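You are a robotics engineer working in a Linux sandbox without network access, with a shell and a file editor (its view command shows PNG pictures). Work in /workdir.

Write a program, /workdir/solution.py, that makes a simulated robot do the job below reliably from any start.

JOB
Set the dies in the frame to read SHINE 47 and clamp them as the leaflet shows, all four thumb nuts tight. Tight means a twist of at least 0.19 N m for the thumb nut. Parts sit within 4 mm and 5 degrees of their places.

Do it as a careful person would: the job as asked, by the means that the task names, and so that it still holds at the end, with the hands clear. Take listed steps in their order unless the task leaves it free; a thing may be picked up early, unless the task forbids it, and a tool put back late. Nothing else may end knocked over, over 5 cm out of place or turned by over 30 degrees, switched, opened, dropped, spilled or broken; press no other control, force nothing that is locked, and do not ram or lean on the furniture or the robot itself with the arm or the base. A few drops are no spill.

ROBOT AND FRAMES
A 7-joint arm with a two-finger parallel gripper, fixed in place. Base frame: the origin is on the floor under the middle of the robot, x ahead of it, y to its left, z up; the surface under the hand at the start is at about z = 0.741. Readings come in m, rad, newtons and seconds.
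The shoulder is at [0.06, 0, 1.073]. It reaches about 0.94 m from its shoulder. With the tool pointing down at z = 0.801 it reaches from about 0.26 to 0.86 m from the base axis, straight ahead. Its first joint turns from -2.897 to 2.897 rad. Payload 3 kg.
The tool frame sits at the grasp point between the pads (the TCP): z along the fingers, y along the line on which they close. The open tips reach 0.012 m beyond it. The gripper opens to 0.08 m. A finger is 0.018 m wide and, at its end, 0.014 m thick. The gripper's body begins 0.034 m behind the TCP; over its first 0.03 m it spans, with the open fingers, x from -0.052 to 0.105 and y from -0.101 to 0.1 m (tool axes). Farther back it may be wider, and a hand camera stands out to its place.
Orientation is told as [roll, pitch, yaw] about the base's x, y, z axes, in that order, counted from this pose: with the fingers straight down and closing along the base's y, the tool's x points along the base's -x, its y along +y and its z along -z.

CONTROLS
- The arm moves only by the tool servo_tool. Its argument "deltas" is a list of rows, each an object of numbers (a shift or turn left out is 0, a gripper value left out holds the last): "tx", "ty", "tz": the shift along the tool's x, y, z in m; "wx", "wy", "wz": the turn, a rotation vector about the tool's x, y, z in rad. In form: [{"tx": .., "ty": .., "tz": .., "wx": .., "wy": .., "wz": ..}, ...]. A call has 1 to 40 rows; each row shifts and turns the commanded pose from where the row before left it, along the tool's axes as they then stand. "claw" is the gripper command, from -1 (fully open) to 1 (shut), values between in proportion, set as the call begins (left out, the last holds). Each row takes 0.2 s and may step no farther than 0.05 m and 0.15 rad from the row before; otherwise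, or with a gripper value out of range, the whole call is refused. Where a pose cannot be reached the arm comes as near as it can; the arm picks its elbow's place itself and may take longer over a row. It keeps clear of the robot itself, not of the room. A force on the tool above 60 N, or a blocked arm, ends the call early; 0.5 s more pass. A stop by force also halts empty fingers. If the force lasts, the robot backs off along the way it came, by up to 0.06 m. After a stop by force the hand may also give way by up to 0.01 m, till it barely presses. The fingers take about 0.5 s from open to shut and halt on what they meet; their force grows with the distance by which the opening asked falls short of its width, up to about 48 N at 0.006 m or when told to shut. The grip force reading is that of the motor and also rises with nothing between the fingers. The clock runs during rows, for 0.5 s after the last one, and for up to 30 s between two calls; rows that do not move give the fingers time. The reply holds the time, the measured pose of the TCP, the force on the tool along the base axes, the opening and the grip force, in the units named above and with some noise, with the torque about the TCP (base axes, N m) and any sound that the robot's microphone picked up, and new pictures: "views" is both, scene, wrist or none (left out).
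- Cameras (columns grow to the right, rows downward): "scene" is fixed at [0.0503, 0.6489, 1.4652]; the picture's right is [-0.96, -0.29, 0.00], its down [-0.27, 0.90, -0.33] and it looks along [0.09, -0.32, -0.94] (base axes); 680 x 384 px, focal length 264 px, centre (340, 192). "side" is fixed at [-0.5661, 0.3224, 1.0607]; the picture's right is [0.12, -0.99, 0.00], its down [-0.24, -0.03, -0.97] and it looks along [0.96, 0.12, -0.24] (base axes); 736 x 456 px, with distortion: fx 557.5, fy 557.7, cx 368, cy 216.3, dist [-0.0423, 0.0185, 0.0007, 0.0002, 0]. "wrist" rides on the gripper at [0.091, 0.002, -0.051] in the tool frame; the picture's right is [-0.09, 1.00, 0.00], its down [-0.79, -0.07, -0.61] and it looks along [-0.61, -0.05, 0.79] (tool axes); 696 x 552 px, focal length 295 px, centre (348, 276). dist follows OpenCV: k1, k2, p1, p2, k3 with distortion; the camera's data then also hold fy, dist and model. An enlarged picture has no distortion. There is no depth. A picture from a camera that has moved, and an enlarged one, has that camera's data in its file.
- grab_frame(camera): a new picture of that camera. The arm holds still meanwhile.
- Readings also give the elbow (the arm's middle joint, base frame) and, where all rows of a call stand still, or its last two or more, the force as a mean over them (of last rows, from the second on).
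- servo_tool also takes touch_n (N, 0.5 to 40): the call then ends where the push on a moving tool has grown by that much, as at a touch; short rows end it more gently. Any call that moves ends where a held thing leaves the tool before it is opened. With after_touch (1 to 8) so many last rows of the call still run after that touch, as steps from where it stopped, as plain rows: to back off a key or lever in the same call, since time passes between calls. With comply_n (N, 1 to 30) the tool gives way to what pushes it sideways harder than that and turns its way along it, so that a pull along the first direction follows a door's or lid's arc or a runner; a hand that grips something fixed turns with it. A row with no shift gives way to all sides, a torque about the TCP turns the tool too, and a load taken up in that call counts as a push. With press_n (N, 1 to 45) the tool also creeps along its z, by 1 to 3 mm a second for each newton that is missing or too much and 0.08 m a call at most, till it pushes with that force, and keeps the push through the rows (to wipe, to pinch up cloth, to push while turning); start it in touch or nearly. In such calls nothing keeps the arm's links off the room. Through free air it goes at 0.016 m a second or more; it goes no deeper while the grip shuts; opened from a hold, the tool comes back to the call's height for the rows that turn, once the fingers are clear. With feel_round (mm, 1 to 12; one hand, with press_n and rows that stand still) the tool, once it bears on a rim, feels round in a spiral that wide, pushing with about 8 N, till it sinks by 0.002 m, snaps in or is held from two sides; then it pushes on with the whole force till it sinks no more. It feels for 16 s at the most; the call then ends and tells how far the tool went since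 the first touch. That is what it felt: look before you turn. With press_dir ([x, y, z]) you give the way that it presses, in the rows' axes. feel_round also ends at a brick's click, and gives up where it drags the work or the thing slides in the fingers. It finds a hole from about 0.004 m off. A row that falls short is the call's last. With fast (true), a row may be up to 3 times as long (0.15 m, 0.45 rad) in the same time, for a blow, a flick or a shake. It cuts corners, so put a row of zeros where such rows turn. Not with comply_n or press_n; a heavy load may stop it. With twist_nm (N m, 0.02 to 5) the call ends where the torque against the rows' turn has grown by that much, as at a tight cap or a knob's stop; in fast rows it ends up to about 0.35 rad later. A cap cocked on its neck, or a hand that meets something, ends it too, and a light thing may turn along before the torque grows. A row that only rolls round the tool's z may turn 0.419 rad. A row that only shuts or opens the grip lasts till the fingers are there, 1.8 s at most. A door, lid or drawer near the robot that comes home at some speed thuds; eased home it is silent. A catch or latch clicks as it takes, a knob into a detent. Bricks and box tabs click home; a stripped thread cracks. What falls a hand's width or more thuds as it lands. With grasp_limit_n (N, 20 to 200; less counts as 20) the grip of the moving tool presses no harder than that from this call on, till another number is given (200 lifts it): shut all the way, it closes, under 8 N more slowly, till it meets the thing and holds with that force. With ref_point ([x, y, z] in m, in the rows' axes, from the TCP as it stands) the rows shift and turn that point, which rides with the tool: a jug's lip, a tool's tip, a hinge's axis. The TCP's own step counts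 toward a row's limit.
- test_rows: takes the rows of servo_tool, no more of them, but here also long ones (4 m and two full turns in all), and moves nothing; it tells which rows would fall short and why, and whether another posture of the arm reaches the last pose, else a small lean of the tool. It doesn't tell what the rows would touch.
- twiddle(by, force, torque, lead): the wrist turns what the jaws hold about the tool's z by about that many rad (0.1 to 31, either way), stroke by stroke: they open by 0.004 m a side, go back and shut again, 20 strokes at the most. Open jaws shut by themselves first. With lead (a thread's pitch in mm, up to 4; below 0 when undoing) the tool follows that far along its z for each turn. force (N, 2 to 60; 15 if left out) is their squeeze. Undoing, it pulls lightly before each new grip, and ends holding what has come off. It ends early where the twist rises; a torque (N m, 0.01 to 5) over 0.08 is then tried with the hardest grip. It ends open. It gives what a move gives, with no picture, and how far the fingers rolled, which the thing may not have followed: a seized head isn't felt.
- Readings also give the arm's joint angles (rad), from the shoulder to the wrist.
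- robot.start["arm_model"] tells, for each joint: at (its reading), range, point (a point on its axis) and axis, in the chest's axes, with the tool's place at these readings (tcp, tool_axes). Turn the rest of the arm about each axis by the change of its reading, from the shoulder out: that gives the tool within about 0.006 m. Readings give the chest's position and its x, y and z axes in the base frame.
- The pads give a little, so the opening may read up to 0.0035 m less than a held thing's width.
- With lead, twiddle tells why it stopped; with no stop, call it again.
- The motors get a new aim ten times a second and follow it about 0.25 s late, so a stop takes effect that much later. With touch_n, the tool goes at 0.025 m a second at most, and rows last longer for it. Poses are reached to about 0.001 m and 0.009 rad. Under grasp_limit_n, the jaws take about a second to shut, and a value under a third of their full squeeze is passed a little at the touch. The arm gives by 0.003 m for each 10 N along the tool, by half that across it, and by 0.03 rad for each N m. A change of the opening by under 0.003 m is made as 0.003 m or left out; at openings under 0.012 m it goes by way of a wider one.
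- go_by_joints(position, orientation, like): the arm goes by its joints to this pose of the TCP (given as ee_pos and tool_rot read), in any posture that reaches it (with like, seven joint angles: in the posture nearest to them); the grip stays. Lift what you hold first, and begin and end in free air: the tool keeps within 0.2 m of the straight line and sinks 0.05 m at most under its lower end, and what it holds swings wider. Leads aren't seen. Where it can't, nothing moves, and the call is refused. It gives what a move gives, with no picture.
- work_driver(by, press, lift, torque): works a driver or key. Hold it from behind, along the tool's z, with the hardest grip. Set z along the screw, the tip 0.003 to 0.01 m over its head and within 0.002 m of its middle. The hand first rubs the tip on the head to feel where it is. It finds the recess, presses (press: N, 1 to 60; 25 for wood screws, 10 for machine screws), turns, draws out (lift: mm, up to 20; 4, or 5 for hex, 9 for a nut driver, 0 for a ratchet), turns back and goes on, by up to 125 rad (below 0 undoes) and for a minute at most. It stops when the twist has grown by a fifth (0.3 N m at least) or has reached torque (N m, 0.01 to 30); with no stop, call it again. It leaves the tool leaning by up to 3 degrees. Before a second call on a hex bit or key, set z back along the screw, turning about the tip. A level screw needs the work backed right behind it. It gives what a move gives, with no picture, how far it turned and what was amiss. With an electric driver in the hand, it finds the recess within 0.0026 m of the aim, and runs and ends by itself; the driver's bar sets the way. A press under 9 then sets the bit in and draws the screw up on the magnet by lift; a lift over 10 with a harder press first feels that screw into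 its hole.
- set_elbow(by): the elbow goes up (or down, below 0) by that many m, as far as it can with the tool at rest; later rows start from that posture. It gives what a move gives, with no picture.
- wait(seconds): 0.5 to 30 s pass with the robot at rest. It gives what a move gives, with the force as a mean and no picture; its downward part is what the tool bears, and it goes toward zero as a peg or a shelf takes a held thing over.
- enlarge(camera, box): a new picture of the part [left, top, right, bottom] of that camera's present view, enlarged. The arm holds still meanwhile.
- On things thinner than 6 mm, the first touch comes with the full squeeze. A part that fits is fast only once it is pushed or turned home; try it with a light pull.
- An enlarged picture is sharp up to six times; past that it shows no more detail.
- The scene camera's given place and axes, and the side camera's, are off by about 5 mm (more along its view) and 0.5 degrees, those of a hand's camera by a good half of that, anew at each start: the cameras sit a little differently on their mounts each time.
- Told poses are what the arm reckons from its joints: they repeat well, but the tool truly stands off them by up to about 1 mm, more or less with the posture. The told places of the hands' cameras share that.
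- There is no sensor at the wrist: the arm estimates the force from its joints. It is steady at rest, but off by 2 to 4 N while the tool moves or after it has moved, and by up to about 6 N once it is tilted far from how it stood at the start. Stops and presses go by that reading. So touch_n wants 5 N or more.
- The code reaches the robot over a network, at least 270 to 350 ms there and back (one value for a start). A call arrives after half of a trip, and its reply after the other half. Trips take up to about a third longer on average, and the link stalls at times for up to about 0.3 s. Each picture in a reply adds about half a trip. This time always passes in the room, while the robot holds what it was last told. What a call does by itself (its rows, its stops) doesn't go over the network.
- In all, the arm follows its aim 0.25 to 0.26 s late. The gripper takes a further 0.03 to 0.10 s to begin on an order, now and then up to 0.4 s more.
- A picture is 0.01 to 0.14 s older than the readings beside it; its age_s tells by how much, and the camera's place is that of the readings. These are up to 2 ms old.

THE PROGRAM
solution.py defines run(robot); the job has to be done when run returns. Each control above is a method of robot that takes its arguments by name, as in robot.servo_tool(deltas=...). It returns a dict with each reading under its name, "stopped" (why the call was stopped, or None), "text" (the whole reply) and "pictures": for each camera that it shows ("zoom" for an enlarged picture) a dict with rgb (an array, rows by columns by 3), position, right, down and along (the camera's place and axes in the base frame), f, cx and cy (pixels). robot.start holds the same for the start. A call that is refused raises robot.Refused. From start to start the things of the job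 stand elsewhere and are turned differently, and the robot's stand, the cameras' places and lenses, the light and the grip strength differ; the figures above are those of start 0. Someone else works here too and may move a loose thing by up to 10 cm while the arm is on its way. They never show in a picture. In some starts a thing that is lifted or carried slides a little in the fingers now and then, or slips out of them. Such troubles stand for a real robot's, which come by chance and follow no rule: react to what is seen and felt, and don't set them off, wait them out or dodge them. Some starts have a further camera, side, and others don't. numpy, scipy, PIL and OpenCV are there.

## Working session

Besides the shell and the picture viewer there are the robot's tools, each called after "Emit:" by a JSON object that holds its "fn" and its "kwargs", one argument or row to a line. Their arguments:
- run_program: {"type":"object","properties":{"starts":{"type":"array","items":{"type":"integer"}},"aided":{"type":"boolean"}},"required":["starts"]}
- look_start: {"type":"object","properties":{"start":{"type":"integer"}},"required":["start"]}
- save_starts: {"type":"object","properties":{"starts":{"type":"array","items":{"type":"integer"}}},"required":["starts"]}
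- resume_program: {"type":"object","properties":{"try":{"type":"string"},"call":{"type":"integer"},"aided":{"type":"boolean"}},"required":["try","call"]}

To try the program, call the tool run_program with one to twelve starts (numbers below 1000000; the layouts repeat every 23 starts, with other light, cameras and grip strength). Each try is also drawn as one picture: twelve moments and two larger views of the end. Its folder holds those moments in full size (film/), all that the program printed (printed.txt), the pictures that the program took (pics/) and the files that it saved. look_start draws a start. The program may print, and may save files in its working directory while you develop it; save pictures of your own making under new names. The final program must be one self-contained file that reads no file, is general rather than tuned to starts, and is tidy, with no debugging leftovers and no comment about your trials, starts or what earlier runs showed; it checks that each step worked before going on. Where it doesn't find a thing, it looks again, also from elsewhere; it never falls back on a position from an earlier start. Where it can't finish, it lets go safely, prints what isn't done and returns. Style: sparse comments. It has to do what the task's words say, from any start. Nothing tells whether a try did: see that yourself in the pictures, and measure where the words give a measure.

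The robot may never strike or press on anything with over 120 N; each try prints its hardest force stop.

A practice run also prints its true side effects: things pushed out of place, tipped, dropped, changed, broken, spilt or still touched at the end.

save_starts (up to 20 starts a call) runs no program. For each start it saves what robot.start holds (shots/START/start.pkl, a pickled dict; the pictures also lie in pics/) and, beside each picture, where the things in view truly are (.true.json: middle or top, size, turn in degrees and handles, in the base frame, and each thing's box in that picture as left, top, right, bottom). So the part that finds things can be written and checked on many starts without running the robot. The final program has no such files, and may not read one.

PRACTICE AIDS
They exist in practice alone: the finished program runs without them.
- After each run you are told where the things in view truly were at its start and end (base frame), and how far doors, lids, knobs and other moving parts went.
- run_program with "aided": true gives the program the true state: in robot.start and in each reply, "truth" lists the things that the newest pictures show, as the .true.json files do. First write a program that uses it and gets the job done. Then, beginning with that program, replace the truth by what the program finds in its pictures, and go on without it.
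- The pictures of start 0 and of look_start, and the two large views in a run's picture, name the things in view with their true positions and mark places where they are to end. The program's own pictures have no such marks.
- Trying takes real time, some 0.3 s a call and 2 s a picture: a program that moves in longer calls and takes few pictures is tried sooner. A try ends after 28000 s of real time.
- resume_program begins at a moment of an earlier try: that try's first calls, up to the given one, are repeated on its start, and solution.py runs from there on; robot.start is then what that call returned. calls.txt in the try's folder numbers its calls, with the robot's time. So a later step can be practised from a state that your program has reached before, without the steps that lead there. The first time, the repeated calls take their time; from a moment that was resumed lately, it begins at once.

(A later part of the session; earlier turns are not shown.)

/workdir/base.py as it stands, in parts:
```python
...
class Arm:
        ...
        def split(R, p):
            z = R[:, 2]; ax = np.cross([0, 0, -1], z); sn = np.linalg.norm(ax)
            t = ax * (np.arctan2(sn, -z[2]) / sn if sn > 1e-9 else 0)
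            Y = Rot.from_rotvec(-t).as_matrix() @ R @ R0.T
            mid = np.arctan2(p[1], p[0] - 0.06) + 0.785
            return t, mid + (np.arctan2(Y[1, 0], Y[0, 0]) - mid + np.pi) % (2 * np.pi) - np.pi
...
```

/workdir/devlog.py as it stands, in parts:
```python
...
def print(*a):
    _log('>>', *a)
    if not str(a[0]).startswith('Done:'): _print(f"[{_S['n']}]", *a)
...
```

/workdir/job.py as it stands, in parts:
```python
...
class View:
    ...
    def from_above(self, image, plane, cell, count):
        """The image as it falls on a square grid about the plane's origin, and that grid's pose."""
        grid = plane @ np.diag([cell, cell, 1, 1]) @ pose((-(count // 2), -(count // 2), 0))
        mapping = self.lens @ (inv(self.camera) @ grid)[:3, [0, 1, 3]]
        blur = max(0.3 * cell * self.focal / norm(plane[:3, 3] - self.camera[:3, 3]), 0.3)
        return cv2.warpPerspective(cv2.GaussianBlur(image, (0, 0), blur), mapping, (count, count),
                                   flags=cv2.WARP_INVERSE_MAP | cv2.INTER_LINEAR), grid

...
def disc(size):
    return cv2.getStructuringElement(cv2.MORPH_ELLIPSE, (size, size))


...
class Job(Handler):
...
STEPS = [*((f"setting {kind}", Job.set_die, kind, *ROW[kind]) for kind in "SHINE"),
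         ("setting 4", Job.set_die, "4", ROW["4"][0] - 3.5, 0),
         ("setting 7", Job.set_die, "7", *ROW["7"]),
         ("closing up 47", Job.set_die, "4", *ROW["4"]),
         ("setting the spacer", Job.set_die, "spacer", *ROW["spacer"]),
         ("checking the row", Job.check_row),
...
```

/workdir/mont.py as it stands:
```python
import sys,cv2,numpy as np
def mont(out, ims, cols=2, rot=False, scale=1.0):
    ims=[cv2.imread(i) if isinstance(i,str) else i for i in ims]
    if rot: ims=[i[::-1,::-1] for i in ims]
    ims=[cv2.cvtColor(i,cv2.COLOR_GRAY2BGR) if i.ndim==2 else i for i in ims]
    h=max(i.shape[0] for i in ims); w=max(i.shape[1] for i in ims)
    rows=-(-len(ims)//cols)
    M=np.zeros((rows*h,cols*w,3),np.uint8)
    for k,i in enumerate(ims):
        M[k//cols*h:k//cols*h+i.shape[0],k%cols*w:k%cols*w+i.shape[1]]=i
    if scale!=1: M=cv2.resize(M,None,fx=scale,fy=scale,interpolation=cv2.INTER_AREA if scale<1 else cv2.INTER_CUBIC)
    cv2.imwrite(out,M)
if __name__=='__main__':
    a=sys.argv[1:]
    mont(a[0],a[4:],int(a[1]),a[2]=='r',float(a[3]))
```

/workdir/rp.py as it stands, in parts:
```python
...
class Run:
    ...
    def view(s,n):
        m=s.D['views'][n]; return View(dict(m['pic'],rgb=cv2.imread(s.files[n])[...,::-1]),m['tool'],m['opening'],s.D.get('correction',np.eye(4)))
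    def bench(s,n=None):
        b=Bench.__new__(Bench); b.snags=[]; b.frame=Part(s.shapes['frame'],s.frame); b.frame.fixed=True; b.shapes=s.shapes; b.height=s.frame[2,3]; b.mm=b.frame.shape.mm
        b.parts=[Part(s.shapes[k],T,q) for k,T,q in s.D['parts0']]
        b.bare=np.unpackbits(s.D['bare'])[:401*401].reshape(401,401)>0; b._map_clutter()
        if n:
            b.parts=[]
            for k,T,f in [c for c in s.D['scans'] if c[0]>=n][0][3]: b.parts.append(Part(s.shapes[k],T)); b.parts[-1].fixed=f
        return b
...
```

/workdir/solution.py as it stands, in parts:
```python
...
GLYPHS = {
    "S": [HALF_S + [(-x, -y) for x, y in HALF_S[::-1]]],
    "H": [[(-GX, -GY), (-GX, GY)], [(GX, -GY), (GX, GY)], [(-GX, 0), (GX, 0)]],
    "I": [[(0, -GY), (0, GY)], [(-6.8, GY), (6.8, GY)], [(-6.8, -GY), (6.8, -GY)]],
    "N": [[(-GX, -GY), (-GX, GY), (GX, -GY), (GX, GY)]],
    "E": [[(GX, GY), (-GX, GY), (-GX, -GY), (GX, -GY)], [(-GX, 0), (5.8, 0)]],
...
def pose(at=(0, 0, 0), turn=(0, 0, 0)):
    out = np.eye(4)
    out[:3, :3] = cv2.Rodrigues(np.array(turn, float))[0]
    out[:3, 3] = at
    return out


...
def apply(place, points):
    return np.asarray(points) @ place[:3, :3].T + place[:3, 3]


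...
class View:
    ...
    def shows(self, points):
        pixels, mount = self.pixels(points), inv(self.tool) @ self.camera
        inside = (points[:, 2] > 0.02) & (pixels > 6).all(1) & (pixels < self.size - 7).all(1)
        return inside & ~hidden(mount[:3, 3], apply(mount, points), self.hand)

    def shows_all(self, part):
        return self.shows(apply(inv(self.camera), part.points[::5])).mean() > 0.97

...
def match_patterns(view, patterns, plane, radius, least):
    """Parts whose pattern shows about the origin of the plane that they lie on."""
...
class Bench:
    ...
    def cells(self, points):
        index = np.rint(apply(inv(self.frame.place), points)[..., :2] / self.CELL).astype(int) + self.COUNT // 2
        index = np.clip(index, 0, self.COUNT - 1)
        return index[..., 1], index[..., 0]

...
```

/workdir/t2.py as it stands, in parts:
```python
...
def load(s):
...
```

```bash
cd /workdir && cat devlog.py rp.py build.sh show.py lb.sh; cat t28.py; cat ends.py
```

```text
# ======== DEV ONLY ========
import pickle as _pk, time as _time, traceback as _tb, sys as _sys
np.set_printoptions(suppress=True, precision=1, linewidth=200)
_LOG = []; _D = dict(views={}, fits=[], scans=[]); _S = dict(n=0, clock=0, bench=None, truth=None)
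def _log(*a): _LOG.append(f"[{_S['n']} {_S['clock']:.0f}s] " + ' '.join(map(str, a)))
class _Robot:
    def __init__(s, r): s._r = r; s.start = r.start; s.Refused = r.Refused
    def __getattr__(s, name):
        f = getattr(s._r, name)
        def call(**kw):
            _S['n'] += 1
            r = f(**kw); _S['clock'] = r.get('clock', _S['clock'])
            j = r.get('joint angles')
            if j and (int(abs(j[2]) / .6) != _S.get('j', 0) or name == 'go_by_joints'):
                _S['j'] = int(abs(j[2]) / .6); _log(' joints', name, np.array(j), r['ee_pos'])
            if r.get('truth'): _S['truth'] = r['truth']
            snd = [l for l in r['text'].split('\n') if any(w in l for w in ('sound', 'thud', 'crack', 'click', 'heard'))]
            if r['stopped'] or name == 'twiddle' or snd or 'press_n' in kw:
                _log(name, {k: (round(v, 2) if isinstance(v, float) else v) for k, v in kw.items() if k != 'deltas'}, '->', (r['stopped'] or '')[:60], r.get('ee_pos'), r.get('wrist_force'), 'w', r.get('width'), r.get('fingers rolled', ''), snd or '')
            return r
        return call
_vi = View.__init__
def _view_init(s, picture, tool, opening, correction):
    _vi(s, picture, tool, opening, correction); s.n = _S['n']
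    _D['views'][s.n] = dict(pic={k: v for k, v in picture.items() if k != 'rgb'}, tool=tool, opening=opening, correction=correction, truth=_S['truth'])
View.__init__ = _view_init
def _ps(T, base=None):
    L = inv(_S['bench'].frame.place if base is None else base) @ T
    return f"{L[:3,3]*1e3} yaw {np.degrees(yaw_of(L)):.1f} tilt {np.degrees(tilt_of(L)):.1f}"
def _hook(owner, name, after=None, before=None):
    f = owner[name] if isinstance(owner, dict) else getattr(owner, name)
    def g(*a, **k):
        c = before(*a, **k) if before else None
        r = f(*a, **k)
        if after: after(r, c, *a, **k)
        return r
    if isinstance(owner, dict): owner[name] = g
    else: setattr(owner, name, g)
def _after_measure(r, c, b, part, view, shift, reaches=CLOSE):
    if reaches != WIDE:
        d = inv(c) @ r.place
        _log(' measure', part.kind, _ps(r.place), 'd', d[:3, 3] * 1e3, f'q {r.score:.2f}', *_S['alt'])
        _D['fits'].append(('measure', part.kind, view.n, c, r.place, r.score))
        _D.setdefault('screens', {})[view.n] = [(p.kind, p.place, p.fixed) for p in view.screens]
def _before_measure(b, part, *a, **k):
    _S['alt'] = []; return part.place
_hook(Bench, 'fitted', _after_measure, _before_measure)
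def _after_likelier(r, c, a, b, apart):
    d = inv(a.place) @ b.place
    _S['alt'].append(f"| {a.score:.2f}>{b.score:.2f} {(apply(d, a.shape.middle) - a.shape.middle)*1e3}{np.degrees(turn_of(d))}" + (' TAKEN' if r is b else ''))
_hook(globals(), 'likelier', _after_likelier)
def _after_survey(b, c, arm):
    _S['bench'] = b; _D.update(frame=b.frame.place, scale=b.mm / MM, correction=arm.correction, bare=np.packbits(b.bare), parts0=[(p.kind, p.place, p.score) for p in b.parts])
    _log('frame', np.round(b.frame.place[:3, 3] * 1e3, 1), f'yaw {np.degrees(yaw_of(b.frame.place)):.2f} S {b.mm/MM:.4f} q {b.frame.score:.2f} cal', arm.correction[:3, 3] * 1e3, turn_of(arm.correction) * 1e3, 'parts', ''.join(sorted(p.kind[0] + '!' * bool(p.toppled) for p in b.parts)))
_hook(globals(), 'survey', _after_survey)
def _after_update(r, c, b, view, centre, radius, wanted=None):
    new = [p for p in b.parts if p not in c]; gone = [p for p in c if p not in b.parts]
    _D['scans'].append((view.n, centre, radius, [(p.kind, p.place, p.fixed) for p in c]))
    same = lambda p, qs: any(q.kind == p.kind and norm(q.centre - p.centre) < 0.004 for q in qs)
    new, gone = [p for p in new if not same(p, gone)], [p for p in gone if not same(p, new)]
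    if _S['bench'] and (new or gone):
        f = lambda ps: ' '.join(f"{p.kind}{apply(inv(b.frame.place), p.place[:3,3])*1e3}t{np.degrees(tilt_of(p.place)):.0f}q{p.score:.2f}".replace('  ', ' ') for p in ps)
        _log(' scan +', f(new), '-', f(gone))
_hook(Bench, 'update', _after_update, lambda b, *a: list(b.parts))
def _after_hold(r, c, h, *a, **k):
    p = h.arm.held; _log(' hold', p.kind, f'moved {r*1e3:.1f}', *_S['alt'])
    _D['fits'].append(('hold', p.kind, _S['n'], h.arm.tool @ c.place, h.arm.tool @ p.place, p.score))
def _before_hold(h):
    _S['alt'] = []; return h.arm.held
_hook(Handler, 'check_hold', _after_hold, _before_hold)
_hook(Handler, 'seize', lambda r, c, h, part, g: _log(' seized', part.kind, f'w {h.arm.opening*1e3:.1f}/{g.width*1e3:.1f}'),
      lambda h, part, g: _log(' grasp', part.kind, f'cost {g.cost:.1f} final {g.final} r {norm((part.centre-SHOULDER)[:2]):.3f}', _ps(g.hold @ FINGERS_DOWN, np.eye(4))))
_hook(Handler, 'set_down', lambda r, c, h, *a, **k: _log(' set down', _ps(h.bench.parts[-1].place)))
def _after_ease(r, c, arm, goal, **k):
    e = (inv(goal) @ arm.tool)[:3, 3] * 1e3
    if norm(e) > 0.9: _log(' ease', r, e, arm.reading['wrist_force'])
_hook(Arm, 'ease', _after_ease)
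_print = print
def print(*a):
    _log('>>', *a)
    if not str(a[0]).startswith('Done:'): _print(f"[{_S['n']}]", *a)
_run = run
def run(robot):
    t = _time.process_time()
    try: _run(_Robot(robot))
    except Exception: _print(_tb.format_exc()[-900:]); _log(_tb.format_exc())
    finally:
        open('log.txt', 'w').write('\n'.join(_LOG) + f'\ncpu {_time.process_time()-t:.0f}\n'); _pk.dump(_D, open('dev.pkl', 'wb'))
from job import *
import pickle,glob,json,time
from mont import mont
np.set_printoptions(suppress=True,precision=1,linewidth=200)
class Run:
    def __init__(s,name):
        s.dir=glob.glob(f'/workdir/runs/{name}')[0]; s.D=pickle.load(open(s.dir+'/dev.pkl','rb'))
        files=sorted((f for f in glob.glob(s.dir+'/pics/*.png') if '/000_' not in f),key=lambda f:int(f.split('/')[-1].split('_')[0]))
        assert len(files)==len(s.D['views']),(len(files),len(s.D['views']))
        if int(name[:3])<=33 and 'frame' in s.D:
            Q=lambda k,T:T@level(0*UP,np.pi/2) if k=='bar' else T; D=s.D; W=lambda l:[(k,Q(k,T),x) for k,T,x in l]
            D['parts0']=W(D['parts0']); D['scans']=[(*c[:3],W(c[3])) for c in D['scans']]; D['screens']={n:W(l) for n,l in D.get('screens',{}).items()}
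            D['fits']=[(t,k,n,Q(k,a),Q(k,b),q) for t,k,n,a,b,q in D['fits']]
        s.files=dict(zip(sorted(s.D['views']),files)); s.fits=s.D['fits']
        if 'frame' in s.D:
            s.frame=s.D['frame']; s.shapes={k:Shape(k,s.D['scale']) for k in (*GLYPHS,'spacer','bar','nut','frame')}
    def view(s,n):
        m=s.D['views'][n]; return View(dict(m['pic'],rgb=cv2.imread(s.files[n])[...,::-1]),m['tool'],m['opening'],s.D.get('correction',np.eye(4)))
    def bench(s,n=None):
        b=Bench.__new__(Bench); b.snags=[]; b.frame=Part(s.shapes['frame'],s.frame); b.frame.fixed=True; b.shapes=s.shapes; b.height=s.frame[2,3]; b.mm=b.frame.shape.mm
        b.parts=[Part(s.shapes[k],T,q) for k,T,q in s.D['parts0']]
        b.bare=np.unpackbits(s.D['bare'])[:401*401].reshape(401,401)>0; b._map_clutter()
        if n:
            b.parts=[]
            for k,T,f in [c for c in s.D['scans'] if c[0]>=n][0][3]: b.parts.append(Part(s.shapes[k],T)); b.parts[-1].fixed=f
        return b
    def handler(s,n=None):
        v=s.view(min(s.files))
        class A: mount=inv(v.tool)@v.camera
        return Job(A,s.bench(n))
    def ps(s,T):
        L=inv(s.frame)@T; return f"{L[:3,3]*1e3} yaw {np.degrees(yaw_of(L)):.1f} tilt {np.degrees(tilt_of(L)):.1f}"
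def overlay(v,*parts,gamma=.6):
    im=(255*(v.rgb/255)**gamma).astype('u1')[...,::-1].copy()
    for p,c in zip(parts,((0,255,0),(0,0,255),(255,255,0))*9):
        for u in v.outline(p.shape,inv(v.camera)@p.place)[1]: cv2.circle(im,tuple(np.int32(np.rint(u*16))),18,c,-1,cv2.LINE_AA,4)
    return im
#!/bin/bash
# build.sh [devsuffix]  -> job.py (clean) and solution.py (clean + optional dev suffix)
cd /workdir; cat src/[a-z]_*.py > job.py; cat job.py $@ > solution.py; python3 -c "import solution"
from rp import *
import sys
def show(name,ns,width=400,cols=4):
    r=Run(name); ims=[]
    for n in [min(m for m in r.files if m>=n) for n in ns]:
        ims.append(cv2.resize(overlay(r.view(n),*[Part(r.shapes[k],b) for t,k,m,a,b,q in r.fits if m==n]),(width,width*552//696),interpolation=cv2.INTER_AREA))
        cv2.putText(ims[-1],str(n),(3,16),0,.6,(0,255,255),2)
    ims+=[0*ims[0]]*(-len(ims)%min(cols,len(ims)))
    cv2.imwrite('/workdir/v/a.png',np.vstack([np.hstack(ims[i:i+cols]) for i in range(0,len(ims),cols)]))
if __name__=='__main__': show(sys.argv[1],[int(x) for x in sys.argv[2].split(',')],*map(int,sys.argv[3:]))
B () { sed -n "/$2/,\$p" runs/$1/log.txt | grep -v -e joints -e 'injected slip' -e seized | sed -E 's/ d \[[^]]*\]//; s/\| [0-9.>]* \[[^]]*\]\[[^]]*\]//; s/ [0-9]+s\]/]/; s/measure/m/; s/final False r [0-9.]*//; s/final True r [0-9.]*/F/' | tr -s ' ' | uniq | cut -c1-${4:-110} | head -$3; echo; }
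from rp import *
r=Run('049_start118')
for n in (121,221,223):
    b=r.bench(n); _,c,rad,ps=[s for s in r.D['scans'] if s[0]==n][0]; b.parts=[p for p in b.parts if p.kind!='E']
    b.update(r.view(n),c,rad,'E'); print(n,[((inv(r.frame)@p.place)[:3,3]*1e3,round(np.degrees(tilt_of(p.place))),round(float(p.score),2)) for p in b.loose('E')])
    if n==121:
        p=b.loose('E')[0]
        for re in (CLOSE,WIDE+CLOSE):
            s=b.fitted(p,r.view(122),(2,2,.3),re); print('  zoom',(inv(r.frame)@s.place)[:3,3]*1e3,round(np.degrees(tilt_of(s.place))),round(s.score,2))
import sys,glob,cv2,pickle,json,numpy as np
from job import *
from mont import mont
ims=[]
for d in sorted(glob.glob('runs/'+sys.argv[1])):
    im=cv2.imread(d+'/film.png')[690:890,770:1170].copy()
    cv2.putText(im,d.split('start')[1],(3,14),0,.5,(0,255,255)); ims.append(im)
mont('v/b.png',ims,4)
```

```bash
cd /workdir && cat > t30.py <<'E'
import json,glob,cv2,numpy as np
from mont import mont
P=np.array([0.238,0.725,0.76]); ims=[]
for f in sorted(glob.glob('runs/050_start142/pics/*_wrist.json'),key=lambda f:int(f.split('/')[-1].split('_')[0]))[:70]:
    j=json.load(open(f)); d=P-j['position']; c=np.array([d@j[k] for k in('right','down','along')])
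    if c[2]<.05: continue
    u,v=j['f']*c[:2]/c[2]+(j['cx'],j['cy'])
    if 60<u<636 and 60<v<492:
        im=cv2.imread(f[:-4]+'png'); s=0.09*j['f']/c[2]
        M=np.array([[100/s,0,100-u*100/s],[0,100/s,100-v*100/s]]); im=cv2.warpAffine(im,M,(200,200),flags=cv2.INTER_CUBIC)
        cv2.putText(im,f.split('/')[-1][:3]+f' {np.linalg.norm(d):.2f}',(3,14),0,.5,(0,255,255)); ims.append(im)
print(len(ims)); mont('v/a.png',ims[:24],6)
E
python3 t30.py
```

```text
11
```

View /workdir/v/a.png

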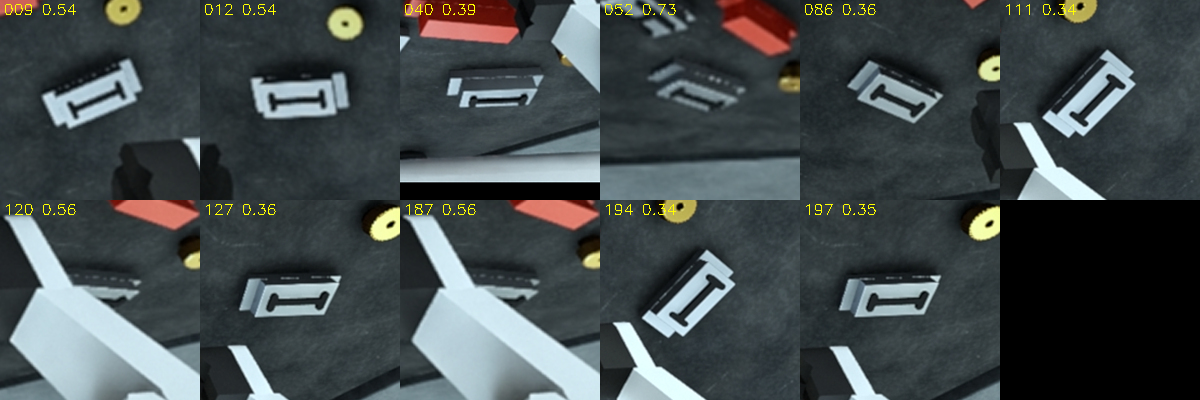

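```bash
cd /workdir && cat > dev_short.py <<'E'

STEPS[3:] = []
Job.ATTEMPTS = 2
E
./build.sh devlog.py dev_short.py
```

```text
(no output)
```

Emit:
{"fn": "run_program", "kwargs": {
  "starts": [142],
  "aided": true
}}

```text
start 142: the program ran to its end; ended at 693 s after 156 calls; force stops 0; side effects: none; picture: runs/051_start142/film.png
truly, at the start (base frame, m): letter s die middle [0.556, 0.119, 0.753], turned 117.0 degrees; letter h die middle [0.36, 0.625, 0.753], turned -112.0 degrees; letter i die middle [0.238, 0.725, 0.753], turned -92.0 degrees; letter n die middle [0.727, 0.185, 0.753], turned -146.0 degrees; letter e die middle [0.443, 0.073, 0.753], turned -3.0 degrees; die spacer middle [0.274, 0.594, 0.753], turned -106.0 degrees; figure four die middle [0.775, 0.27, 0.753], turned 15.0 degrees; figure seven die middle [0.218, 0.525, 0.753], turned 30.0 degrees; clamp bar middle [0.29, 0.259, 0.747], turned -39.0 degrees; clamp bar middle [0.283, 0.355, 0.747], turned -43.0 degrees; thumb nut middle [0.553, 0.453, 0.75], turned 44.0 degrees; thumb nut middle [0.569, 0.324, 0.75], turned -3.0 degrees; thumb nut middle [0.183, 0.654, 0.75], turned 50.0 degrees; thumb nut middle [0.52, 0.162, 0.75], turned -56.0 degrees; figure one die middle [0.662, 0.056, 0.753], turned -3.0 degrees
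truly, at the end (base frame, m): letter s die middle [0.347, 0.45, 0.761], turned 133.0 degrees; letter h die middle [0.372, 0.424, 0.761], turned -47.0 degrees; letter i die middle [0.238, 0.725, 0.753], turned -92.0 degrees; letter n die middle [0.727, 0.185, 0.753], turned -146.0 degrees; letter e die middle [0.443, 0.073, 0.753], turned -3.0 degrees; die spacer middle [0.274, 0.594, 0.753], turned -106.0 degrees; figure four die middle [0.775, 0.27, 0.753], turned 15.0 degrees; figure seven die middle [0.218, 0.525, 0.753], turned 30.0 degrees; clamp bar middle [0.29, 0.259, 0.747], turned -39.0 degrees; clamp bar middle [0.283, 0.355, 0.747], turned -43.0 degrees; thumb nut middle [0.553, 0.453, 0.75], turned 44.0 degrees; thumb nut middle [0.569, 0.324, 0.75], turned -3.0 degrees; thumb nut middle [0.183, 0.654, 0.75], turned 50.0 degrees; thumb nut middle [0.52, 0.162, 0.75], turned -56.0 degrees; leaflet middle [0.594, 0.646, 0.874], turned -41.0 degrees; figure one die middle [0.662, 0.056, 0.753], turned -3.0 degrees
[111] I: the I is not to be found; trying again
[154] I: the I is not to be found; trying again
[154] Stopped: no success with the I. Not done: setting I
```

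```bash
cd /workdir && cp final_050.py solution.py && cut -c1-200 runs/051_start142/log.txt | head -40; cat > t31.py <<'E'
from rp import *
r=Run('051_start142'); b=r.bench()
P=np.array([0.238,0.725,0.753]); print('frame coords',apply(inv(r.frame),P)*1e3,'inland',b.inland[b.cells(P)])
im=np.dstack([b.bare*120+ (b.inland>0)*60,b.bare*120+(b.off_clutter>0)*60,b.bare*120+(b.off_leaflet>0)*60]).astype('u1')
y,x=b.cells(P); cv2.circle(im,(int(x),int(y)),5,(0,0,255),1)
im=cv2.resize(im[::-1],None,fx=2,fy=2,interpolation=cv2.INTER_NEAREST)
ims=[im]
for n,c,rad,_ in r.D['scans']:
    v=r.view(n); p=apply(inv(v.camera),P[None])
    if v.shows(p)[0]:
        hits=[h for h in match_patterns(v,[r.shapes[k].patterns[0] for k in GLYPHS],pose((*P[:2],b.height)),0.05,0.5)]
        print(n,round(norm((c-P)[:2]),2),rad,[(h.kind,round(float(h.score),2),v.shows_all(h),round(b.inland[b.cells(h.centre)],3)) for h in hits])
cv2.imwrite('v/a.png',im)
E
timeout 500 python3 t31.py
```

```text
[9 13s]  joints servo_tool [ 0.9  0.   0.6  1.9 -0.   1.5  0. ] [0.0851, 0.5096, 1.1212]
[11 18s]  joints servo_tool [ 0.1  0.  -0.3  1.9  0.   1.5 -0. ] [0.5627, -0.0807, 1.121]
[31 46s]  joints servo_tool [ 0.4  0.4  0.6  2.3 -0.5  0.5 -0.2] [0.3278, 0.4459, 0.8284]
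[42 58s] frame [429.1 363.5 741. ] yaw -46.63 S 1.0467 q 0.98 cal [ 0.6 -1.8 -2.6] [-2.5  3.2 -0.4] parts 147EHNSbbnnns
[43 79s]  joints servo_tool [-0.2  0.4  0.5  1.9 -0.2  1.3  0.1] [0.5792, 0.1216, 0.9402]
[45 79s]  measure S [264.2 -75.4   0.1] yaw 163.4 tilt 0.0 d [-0.1  0.1  0.4] q 0.92
[45 79s]  grasp S cost 0.2 final True r 0.510 [ 0.   0.  23.5] yaw -0.0 tilt 0.0
[46 86s]  joints servo_tool [-0.5  0.5  0.6  2.3 -0.6  0.5 -1.4] [0.5555, 0.12, 0.8049]
[47 86s]  measure S [264.2 -75.5   0.1] yaw 163.4 tilt 0.0 d [-0.1  0.   0. ] q 0.91
[48 88s]  joints servo_tool [-0.4  0.5  0.6  2.3 -0.7  0.5 -1.3] [0.5558, 0.1196, 0.7845]
[50 92s]  seized S w 64.5/64.9
[51 97s]  joints servo_tool [ 0.2  0.6  0.7  2.2 -0.7  0.6 -0.8] [0.3515, 0.446, 0.805]
[52 97s]  hold S moved 0.0 | 0.78>0.79 [ 0.4  0.  -0.2][-0.  -0.4 -0. ]
[58 106s]  measure S [-119.    -0.2    8.6] yaw 179.9 tilt 0.0 d [-0.1  0.1 -0.1] q 0.88 | 0.88>0.89 [-0.  0.  0.][-0.1 -0.  -0. ]
[58 106s] >> Done: setting S
[61 112s]  measure H [-238.1  129.4    0.2] yaw 114.4 tilt 0.0 d [-0.3 -0.1  0.4] q 0.96
[61 112s]  grasp H cost 26.5 final True r 0.693 [-1.6  0.  24.6] yaw -0.0 tilt 7.4
[62 124s]  joints servo_tool [ 0.7  0.8  0.5  1.7 -0.6  0.6  0.3] [0.3592, 0.6237, 0.8059]
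[63 124s]  measure H [-238.1  129.6    0.1] yaw 114.4 tilt 0.0 d [ 0.1 -0.1 -0. ] q 0.78
[63 124s]  measure H [-238.1  129.6    0.1] yaw 114.4 tilt 0.0 d [ 0.1 -0.1 -0. ] q 0.78
[67 131s]  seized H w 64.5/64.9
[68 134s]  joints servo_tool [-0.   0.7  0.9  2.3 -0.7  0.5 -1. ] [0.3761, 0.4187, 0.8062]
[69 134s]  hold H moved 0.0 | 0.71>0.84 [-0.9 -0.   0.4][-0. -0.  0.]
[75 144s]  measure H [-83.6   0.1   8.6] yaw -180.0 tilt 0.0 d [-0.1 -0.1 -0.1] q 0.86 | 0.86>0.88 [ 0.1  0.  -0. ][-0.  -0.4 -0.1]
[75 144s] >> Done: setting H
[77 149s]  scan + I[132.6 -13.4 39.2]t88q0.76 - 
[78 170s]  joints servo_tool [-0.   0.4  0.6  1.8 -0.2  1.4  0.1] [0.5406, 0.2575, 0.969]
[79 170s]  scan +  - I[132.6 -13.4 39.2]t88q0.76
[80 188s]  joints servo_tool [ 0.4  0.6  0.8  1.8 -0.2  1.3  0.6] [0.3124, 0.5202, 0.9288]
[90 266s]  joints servo_tool [-0.   0.5  0.5  1.7 -0.2  1.4  0.2] [0.5898, 0.2238, 0.9292]
[93 290s]  scan + I[ 48.5 -69.3 20.5]t52q0.67 - 
[94 312s]  joints servo_tool [ 0.   0.2  0.7  2.1 -0.1  1.3  0.1] [0.4394, 0.2986, 0.9565]
[95 312s]  scan +  - I[ 48.5 -69.3 20.5]t52q0.67
[96 333s]  joints servo_tool [ 0.3  1.1  0.5  0.8 -0.4  1.6  0.1] [0.7098, 0.35, 0.9302]
[111 380s] >> I: the I is not to be found; trying again
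[130 453s]  scan + I[ 89.5 -72.4 24.8]t52q0.67 - 
[131 472s]  joints servo_tool [-0.2  0.2  0.8  2.1 -0.2  1.3  0.1] [0.4657, 0.2649, 0.9605]
[132 472s]  scan +  - I[ 89.5 -72.4 24.8]t52q0.67
[136 500s]  scan + I[143.1 -15.1 40.6]t152q0.71 - 
[138 524s]  scan +  - I[143.1 -15.1 40.6]t152q0.71
frame coords [-394.   109.3   12. ] inland -0.09903534722511959
6 0.45 0.36 [('I', 0.93, np.True_, np.float64(-0.099)), ('1', 0.63, np.True_, np.float64(-0.059))]
8 0.22 0.36 [('I', 0.9, np.True_, np.float64(-0.099)), ('F', 0.6, np.True_, np.float64(-0.057)), ('F', 0.53, np.False_, np.float64(-0.16))]
10 0.21 0.36 [('I', 0.9, np.True_, np.float64(-0.099)), ('F', 0.58, np.True_, np.float64(-0.06))]
60 0.16 0.24 [('I', 0.93, np.True_, np.float64(-0.099)), ('F', 0.63, np.True_, np.float64(-0.054))]
81 0.22 0.24 [('I', 0.9, np.True_, np.float64(-0.099)), ('F', 0.64, np.True_, np.float64(-0.054)), ('4', 0.51, np.False_, np.float64(-0.062))]
89 0.21 0.24 [('I', 0.93, np.True_, np.float64(-0.099)), ('F', 0.61, np.True_, np.float64(-0.054))]
146 0.22 0.24 [('I', 0.91, np.True_, np.float64(-0.099)), ('F', 0.65, np.True_, np.float64(-0.054)), ('4', 0.51, np.False_, np.float64(-0.062))]
148 0.21 0.24 [('I', 0.92, np.True_, np.float64(-0.099)), ('1', 0.61, np.True_, np.float64(-0.062)), ('F', 0.5, np.True_, np.float64(-0.047))]
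```

View /workdir/v/a.png

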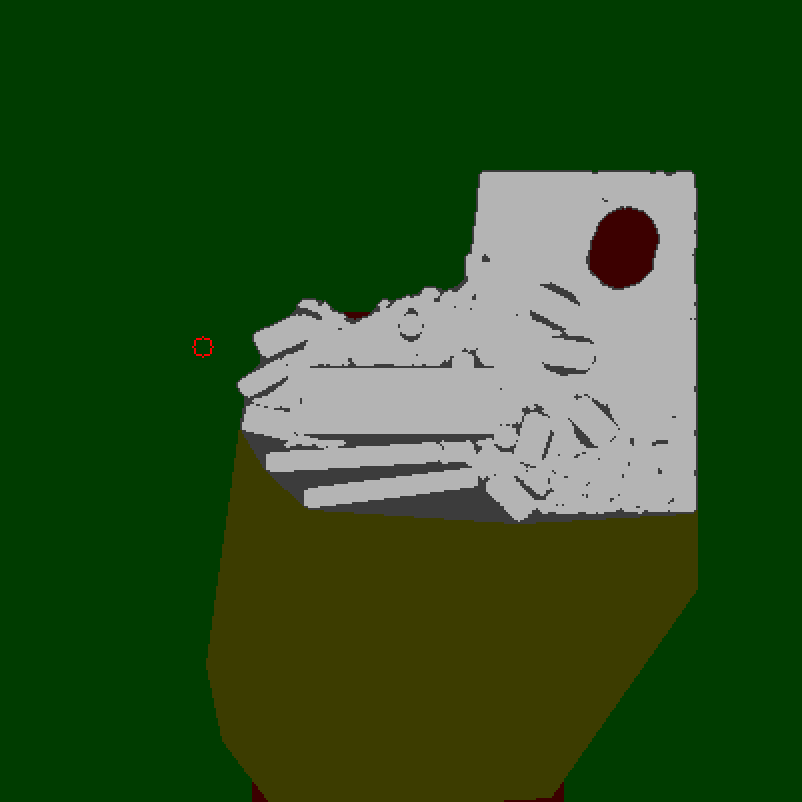

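```bash
cd /workdir && cat > t32.py <<'E'
from rp import *
import sys
r=Run('051_start142'); b=r.bench(); ims=[]
for n,c,rad,_ in r.D['scans']:
    if rad!=0.36: continue
    v=r.view(n)
    top,_=v.from_above(np.log(v.rgb+12),b.frame.place,b.CELL,b.COUNT)
    rough=np.max([ndimage.gaussian_gradient_magnitude(c,1) for c in cv2.split(top)],axis=0)
    im=(255*(np.clip(np.exp(top)-12,0,255)/255)**.6).astype('u1')[...,::-1].copy()
    ok=ndimage.binary_opening(rough<0.06,disc(3)); im[~ok,2]=200
    im=im[::-1].copy(); cv2.putText(im,str(n),(3,14),0,.5,(0,255,255)); ims.append(im)
mont('v/a.png',ims,3)
E
timeout 500 python3 t32.py
```

```text
(no output)
```

View /workdir/v/a.png

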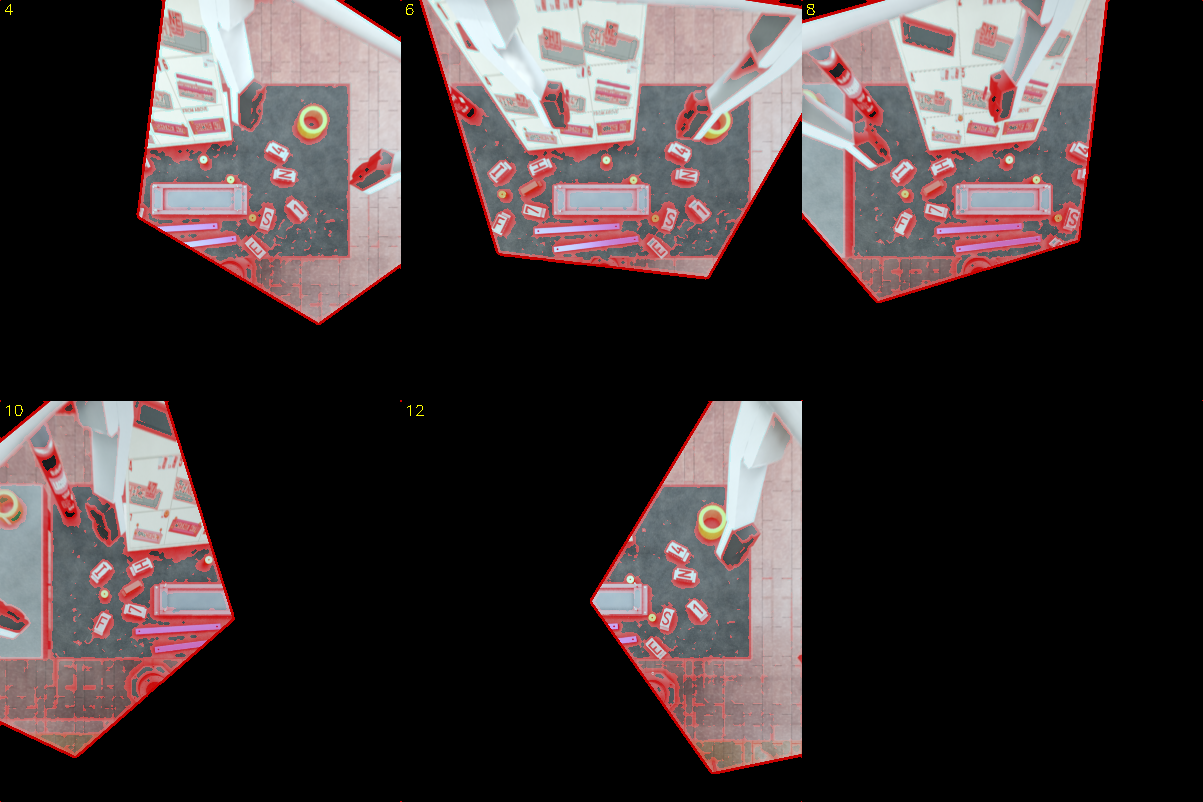

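```bash
cd /workdir && cat > t33.py <<'E'
from rp import *
import os
names={}
for f in sorted(glob.glob('runs/*/dev.pkl')):
    n=f.split('/')[1]
    try:
        r=Run(n)
        if sum(s[2]==0.36 for s in r.D['scans'])>=3: names[int(n.split('start')[1])]=n
    except Exception as e: pass
print(len(names),list(names.values())); json.dump(list(names.values()),open('maps.json','w'))
ims=[]
for k,n in sorted(names.items()):
    r=Run(n); b=r.bench()
    im=np.dstack([b.bare*120+ (b.inland>0)*60,b.bare*120+(b.off_clutter>0)*60,b.bare*120+(b.off_leaflet>0)*60]).astype('u1')[::-1][60:290,20:380]
    im=cv2.resize(im,None,fx=.45,fy=.45,interpolation=cv2.INTER_AREA); cv2.putText(im,f"{k} {len(r.D['parts0'])}",(3,12),0,.4,(0,255,255)); ims.append(im)
mont('v/a.png',ims,8)
E
timeout 550 python3 t33.py; nproc
```

```text
68 ['024_start0', '032_start1', '041_start3', '032_start9', '031_start10', '032_start19', '031_start2', '018_start22', '024_start4', '025_start5', '031_start6', '035_start7', '034_start8', '044_start11', '030_start12', '028_start13', '037_start14', '025_start15', '028_start16', '031_start17', '029_start32', '029_start34', '029_start35', '029_start40', '029_start41', '029_start42', '029_start43', '029_start44', '031_start18', '031_start20', '040_start21', '045_start49', '045_start55', '045_start56', '045_start57', '045_start59', '045_start62', '045_start63', '045_start65', '045_start66', '045_start67', '045_start68', '045_start70', '048_start100', '048_start104', '048_start106', '048_start107', '048_start110', '048_start111', '048_start92', '048_start94', '048_start96', '048_start97', '048_start98', '048_start99', '049_start116', '049_start118', '049_start121', '049_start124', '049_start125', '049_start128', '049_start131', '049_start132', '049_start134', '049_start135',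 '049_start137', '049_start157', '051_start142']
2
```

View /workdir/v/a.png

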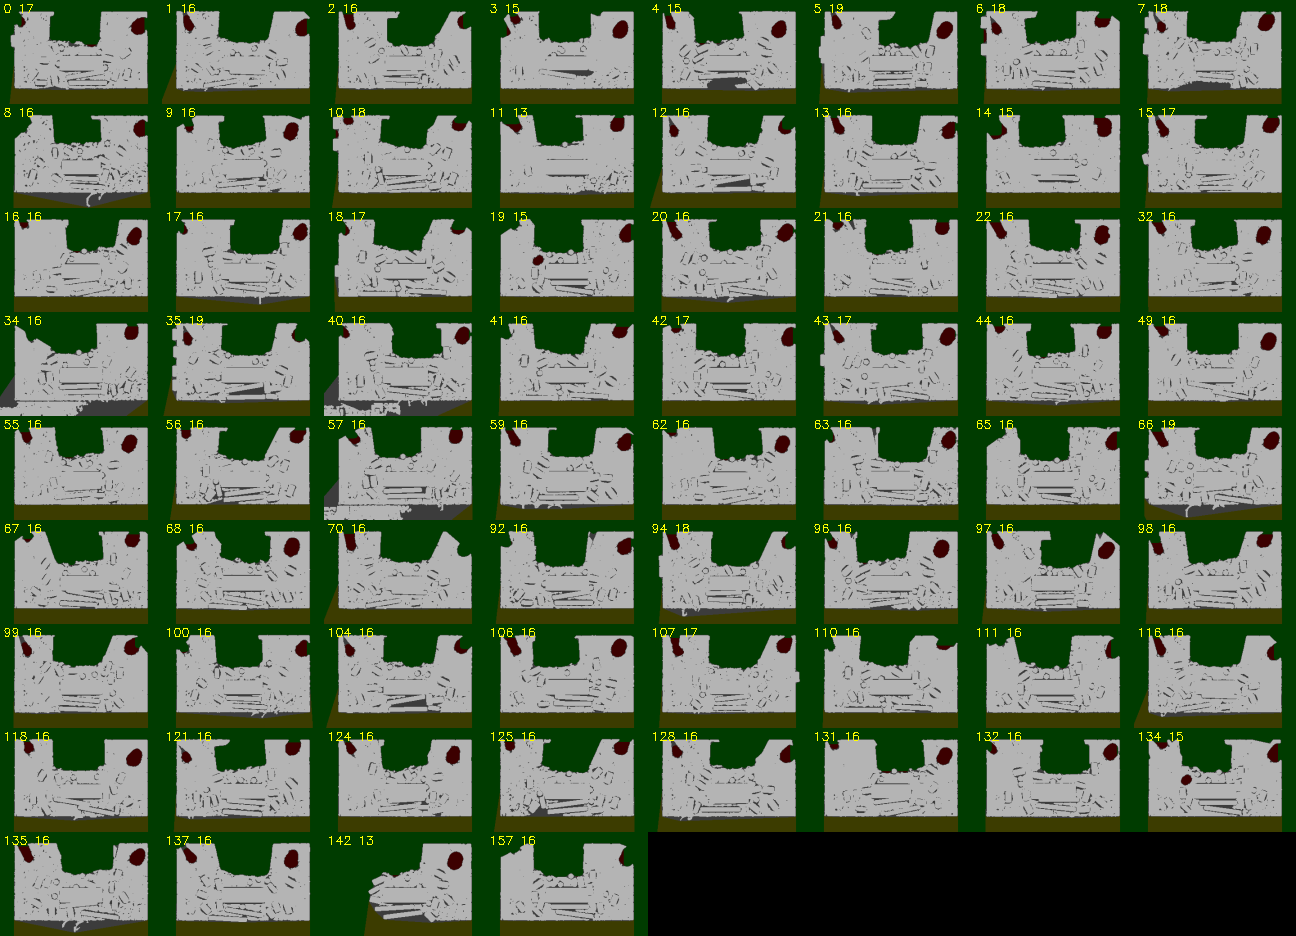

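```bash
cd /workdir && cat src/e_grasp.py
```

```text
# ---------------------------------------------------------------- grasps

# hold is the tool's pose on the held part; skew is how the fingers stand to it before they square it up.
Grasp = namedtuple("Grasp", "cost hold width opening final skew", defaults=(None, 0, 0, False, np.eye(4)))
ENDS, SIDES = (0, np.pi), (-np.pi / 2, np.pi / 2)
ALONG_BAR = range(-150, 151, 30)
STEEPEST = 1.1


@cache
def upright_holds(shape):
    """Ways to hold a part, the preferred first. Only a final one can put it into the frame."""
    if shape.kind == "nut":
        ways = [(0, yaw, NUT_WIDTH, (0, 0, 7), 0) for yaw in np.arange(24) * np.pi / 12]
    elif shape.kind == "bar":
        ways = [(10 + abs(y) / 50 if y else 0, yaw, 20, (0, y, 3.5), 0) for yaw, y in product(SIDES, ALONG_BAR)]
    else:
        ways = [(0, yaw, 62, (0, 0, 11), 0) for yaw in ENDS]
        ways += [(7.5 + abs(y) / 4 + z / 2 + 15 * abs(skew), yaw, shape.width, (0, y, z), skew)
                 for yaw, y, z, skew in product(SIDES, (0, -11, 11, -22, 22), (5, 9), (0, -0.4, 0.4))]
    options = []
    for (cost, yaw, width, tips, skew), pitch in product(ways, np.arange(-7, 8) * 0.13):
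        final = cost == 0 and abs(pitch) < (0.1 if shape.kind in ("nut", "bar") else 0.2)
        tips = np.multiply(tips, shape.mm) + 9 * MM * abs(np.sin(pitch)) * UP
        hold, width = upright_tool(tips, yaw, pitch) @ pose((0, 0, -FINGER_TIP)), width * shape.mm
        options.append(Grasp(max(cost, 0 if final else 10) + 22 * abs(pitch), hold, width, width + 0.028 * abs(skew),
                             final, level(tips, skew) @ pose(-tips)))
    return sorted(options, key=lambda option: option.cost)


def lean_to_set_down(held):
    """The tool's pitch that brings a held part as near upright as the table lets the hand.
    A die that would be left standing on end stays face down, and a bar stays on its edge."""
    if abs(held.place[1, 2]) > 0.7:
        return 0.0
    hand, wanted = hand_points(0.05), np.arctan2(held.place[0, 2], -held.place[2, 2])
    for pitch in np.linspace(np.clip(wanted, -STEEPEST, STEEPEST), 0, 24):
        up = np.array([np.sin(pitch), 0, -np.cos(pitch)])
        if (hand @ up + 0.04 * hand[:, 2]).min() > (held.points @ up).min() + 2 * MM:
            break
    on_end = held.kind != "nut" and abs(held.place[1, 0]) > 0.7 and abs(wanted - pitch) > 1.2
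    return wrap(wanted - np.pi) if on_end else pitch


@cache
def righting_holds(shape, up):
    """Ways to hold a part whose direction `up` points upward, first those that leave it most nearly upright."""
    if shape.kind == "nut":
        ways = [(yaw, NUT_WIDTH, (0, 0, z)) for yaw in np.arange(12) * np.pi / 6 for z in (12, 9.5)]
    else:
        ways = [(yaw, 62, (x, 0, 15)) for yaw in ENDS for x in (0, -9, 9)]
        ways += [(yaw, shape.width, (0, y, 5)) for yaw in SIDES for y in (0, -32, 32)]
    options = []
    for (yaw, width, spot), pitch, aside in product(ways, np.arange(-36, 36) * np.pi / 36, (0, -5.5, 5.5)):
        hold = upright_tool(np.multiply(spot, shape.mm), yaw, pitch) @ pose((aside * MM, 0, -8 * MM))
        if -hold[:3, 2] @ up > np.cos(STEEPEST) and abs(hold[:3, 1] @ up) < 0.4:
            held = Part(shape, inv(hold))
            left = tilt_of(upright_tool((0, 0, 0), 0, lean_to_set_down(held)) @ held.place)
            if (apply(hold, hand_points(0.05)) @ up).min() > (shape.points @ up).min():
                cost = 12 + 30 * max(left, 0.15) + abs(aside) / 5 + abs(spot[1]) / 50 + 2 * hold[:3, 2] @ up
                options.append(Grasp(cost, hold, width * shape.mm, width * shape.mm))
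    return sorted(options, key=lambda option: option.cost)


def edgewise_holds(shape):
    """Ways to hold a bar that stands on its edge."""
    middle, width = pose(shape.middle, (0, -np.pi / 2, 0)), BAR_HEIGHT * shape.mm
    return [Grasp(10 + abs(y) / 50, middle @ upright_tool((0, y * shape.mm, FINGER_TIP + 3 * MM), yaw), width, width)
            for y, yaw in product(sorted(ALONG_BAR, key=abs), SIDES)]


def holds(part):
    if part.toppled and part.kind == "bar":
        return edgewise_holds(part.shape)
    if part.toppled:
        return righting_holds(part.shape, tuple(part.place[2, :3].round(2)))
    return upright_holds(part.shape)


def awkwardness(bench, tool, opening, obstacles):
    """A cost for working with the hand at this pose; infinite where it cannot."""
    if not (reachable(tool) and reachable(raised(tool, 0.04))):
        return np.inf
    points = apply(tool, hand_points(opening))
    clear = min(points[:, 2].min() - bench.height, forearm_height(tool) - bench.height,
                *(bench.clearance(raised(tool, up), hand_boxes(opening), obstacles) for up in (0, 0.012)))
    if clear < 0.5 * MM:
        return np.inf
    snags = sum(norm((snag - tool)[:3, 3]) < 5 * MM and norm(turn_of(inv(snag) @ tool)) < 0.1 for snag in bench.snags)
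    return (max(0, 3 - clear / MM) ** 2 + 0.6 * max(0, 8 - bench.room(points) / MM)
            + 0.15 * lean_and_twist(tool)[1] ** 2 + 6 * snags)


def tools_for(target, shape, in_hand):
    """The tool poses that put a held part on its target."""
    period = np.pi / 6 if shape.kind == "nut" else shape.period
    return [target @ level((0, 0, 0), yaw) @ inv(in_hand) for yaw in np.arange(0, 6.2, period)]


def plan_grasp(bench, part, target, obstacles, limit=np.inf):
    best = Grasp(np.inf)
    if part.toppled:
        obstacles = np.vstack([obstacles, part.points])
    for grasp in holds(part):
        if grasp.cost >= min(best.cost, limit):
            break
        if grasp.final and not any(map(reachable, tools_for(target, part.shape, inv(grasp.hold)))):
            grasp = grasp._replace(cost=grasp.cost + 10, final=False)
        for spare, extra in ((13 * MM, 0), (6 * MM, 2), (3.5 * MM, 7)):
            opening = min(FULL_OPENING, grasp.opening + spare)
            cost = grasp.cost + extra + awkwardness(bench, part.place @ grasp.skew @ grasp.hold, opening, obstacles)
            if cost < min(best.cost, limit):
                best = grasp._replace(cost=cost, opening=opening)
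    return best


def plan_set_down(bench, held, tool, opening, target, dragging):
    """A tool pose that leaves the held part on free table, where it can best be taken again."""
    now, obstacles = apply(tool, held.centre), bench.solid_points()
    release = upright_tool((0, 0, 0), yaw_of(tool), lean_to_set_down(held))
    release[:3, 3] -= (*apply(release, held.centre)[:2], apply(release, held.points)[:, 2].min())
    resting = Part(held.shape, release @ held.place).settled()
    step, turns = (0.01, (0, -0.1, 0.1)) if dragging else (0.03, np.arange(-3, 5) * np.pi / 4)
    moves = product(np.arange(-12, 13) * step, np.arange(-12, 13) * step, turns)
    best, least, easiest = None, np.inf, holds(resting)[0].cost
    for effort, x, y, turn in sorted((20 * np.hypot(x, y) + abs(turn), x, y, turn) for x, y, turn in moves):
        if effort >= least:
            break
        spot = level((now[0] + x, now[1] + y, bench.height), turn)
        goal, part = spot @ release, Part(held.shape, spot @ resting.place)
        if not reachable(goal) or bench.inland[bench.cells(part.points[::7])].min() < 0.015 + 0.06 * part.toppled:
            continue
        if bench.clearance(part.place, part.shape.boxes, obstacles) < 0.012:
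            continue
        if dragging and min(bench.clearance(way @ held.place, part.shape.boxes, obstacles)
                            for way in between(tool, goal, 0.01)) < 0:
            continue
        cost = effort + awkwardness(bench, goal, opening + 0.01, obstacles)
        if cost < least:
            cost += plan_grasp(bench, part, target, obstacles, easiest + min(9, least - cost)).cost - easiest
        if cost < least:
            best, least = goal, cost
    return best


def plan_push(bench, part, target):
    """Start and end for shut fingers that push a hemmed-in part along till it can be gripped."""
    obstacles, easiest, best, least = bench.solid_points(part), holds(part)[0].cost, None, np.inf
    for angle in yaw_of(part.place) + np.radians(range(-90, 270, {"bar": 180, "nut": 30}.get(part.kind, 90))):
        way = level((0, 0, 0), angle)[:3, 0]
        behind = part.centre + way * (((part.points - part.centre) @ way).min() - 0.02)
        behind[2] = part.points[:, 2].min() + FINGER_TIP + 4 * MM
        starts = [upright_tool(behind, angle + yaw) for yaw in SIDES + ENDS]
        effort, start = min(((awkwardness(bench, tool, 0, obstacles), tool) for tool in starts), key=itemgetter(0))
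        for length in np.arange(0.02, 0.26, 0.015):
            pushed, end = part.moved(np.eye(4), way * length), pose(way * (length + 8 * MM)) @ start
            if effort >= least or not reachable(end) or bench.inland[bench.cells(pushed.centre)] < 0.02:
                break
            effort += 2 + 30 * (bench.clearance(pushed.place, part.shape.boxes, obstacles) < 0)
            effort += 30 * (bench.room(apply(end, hand_points(0))) < 0)
            cost = effort + plan_grasp(bench, pushed, target, obstacles, easiest + 16).cost - easiest
            if cost < least:
                best, least = (start, end), cost
    if best is None:
        raise Trouble(f"no way to grip or free the {part.kind}")
    return best


def plan_pull(part):
    """Start and end for shut fingers that press on the top of a part at arm's length and draw it nearer."""
    top = part.points[part.points[:, 2] > part.points[:, 2].max() - 4 * MM]
    outward = unit((part.centre - SHOULDER) * (1, 1, 0))
    spots = np.linspace(top.mean(0), top[(top @ outward).argmin()], 6, endpoint=False)
    for pitch, spot in product((0.55, 0.65, 0.75, 0.85), spots):
        start = upright_tool(spot, bearing(spot) + np.pi, pitch) @ pose((9 * MM, 0, -FINGER_TIP))
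        if reachable(start):
            return start, pose(-0.035 * outward) @ start
    raise Trouble(f"the {part.kind} is out of reach")
```

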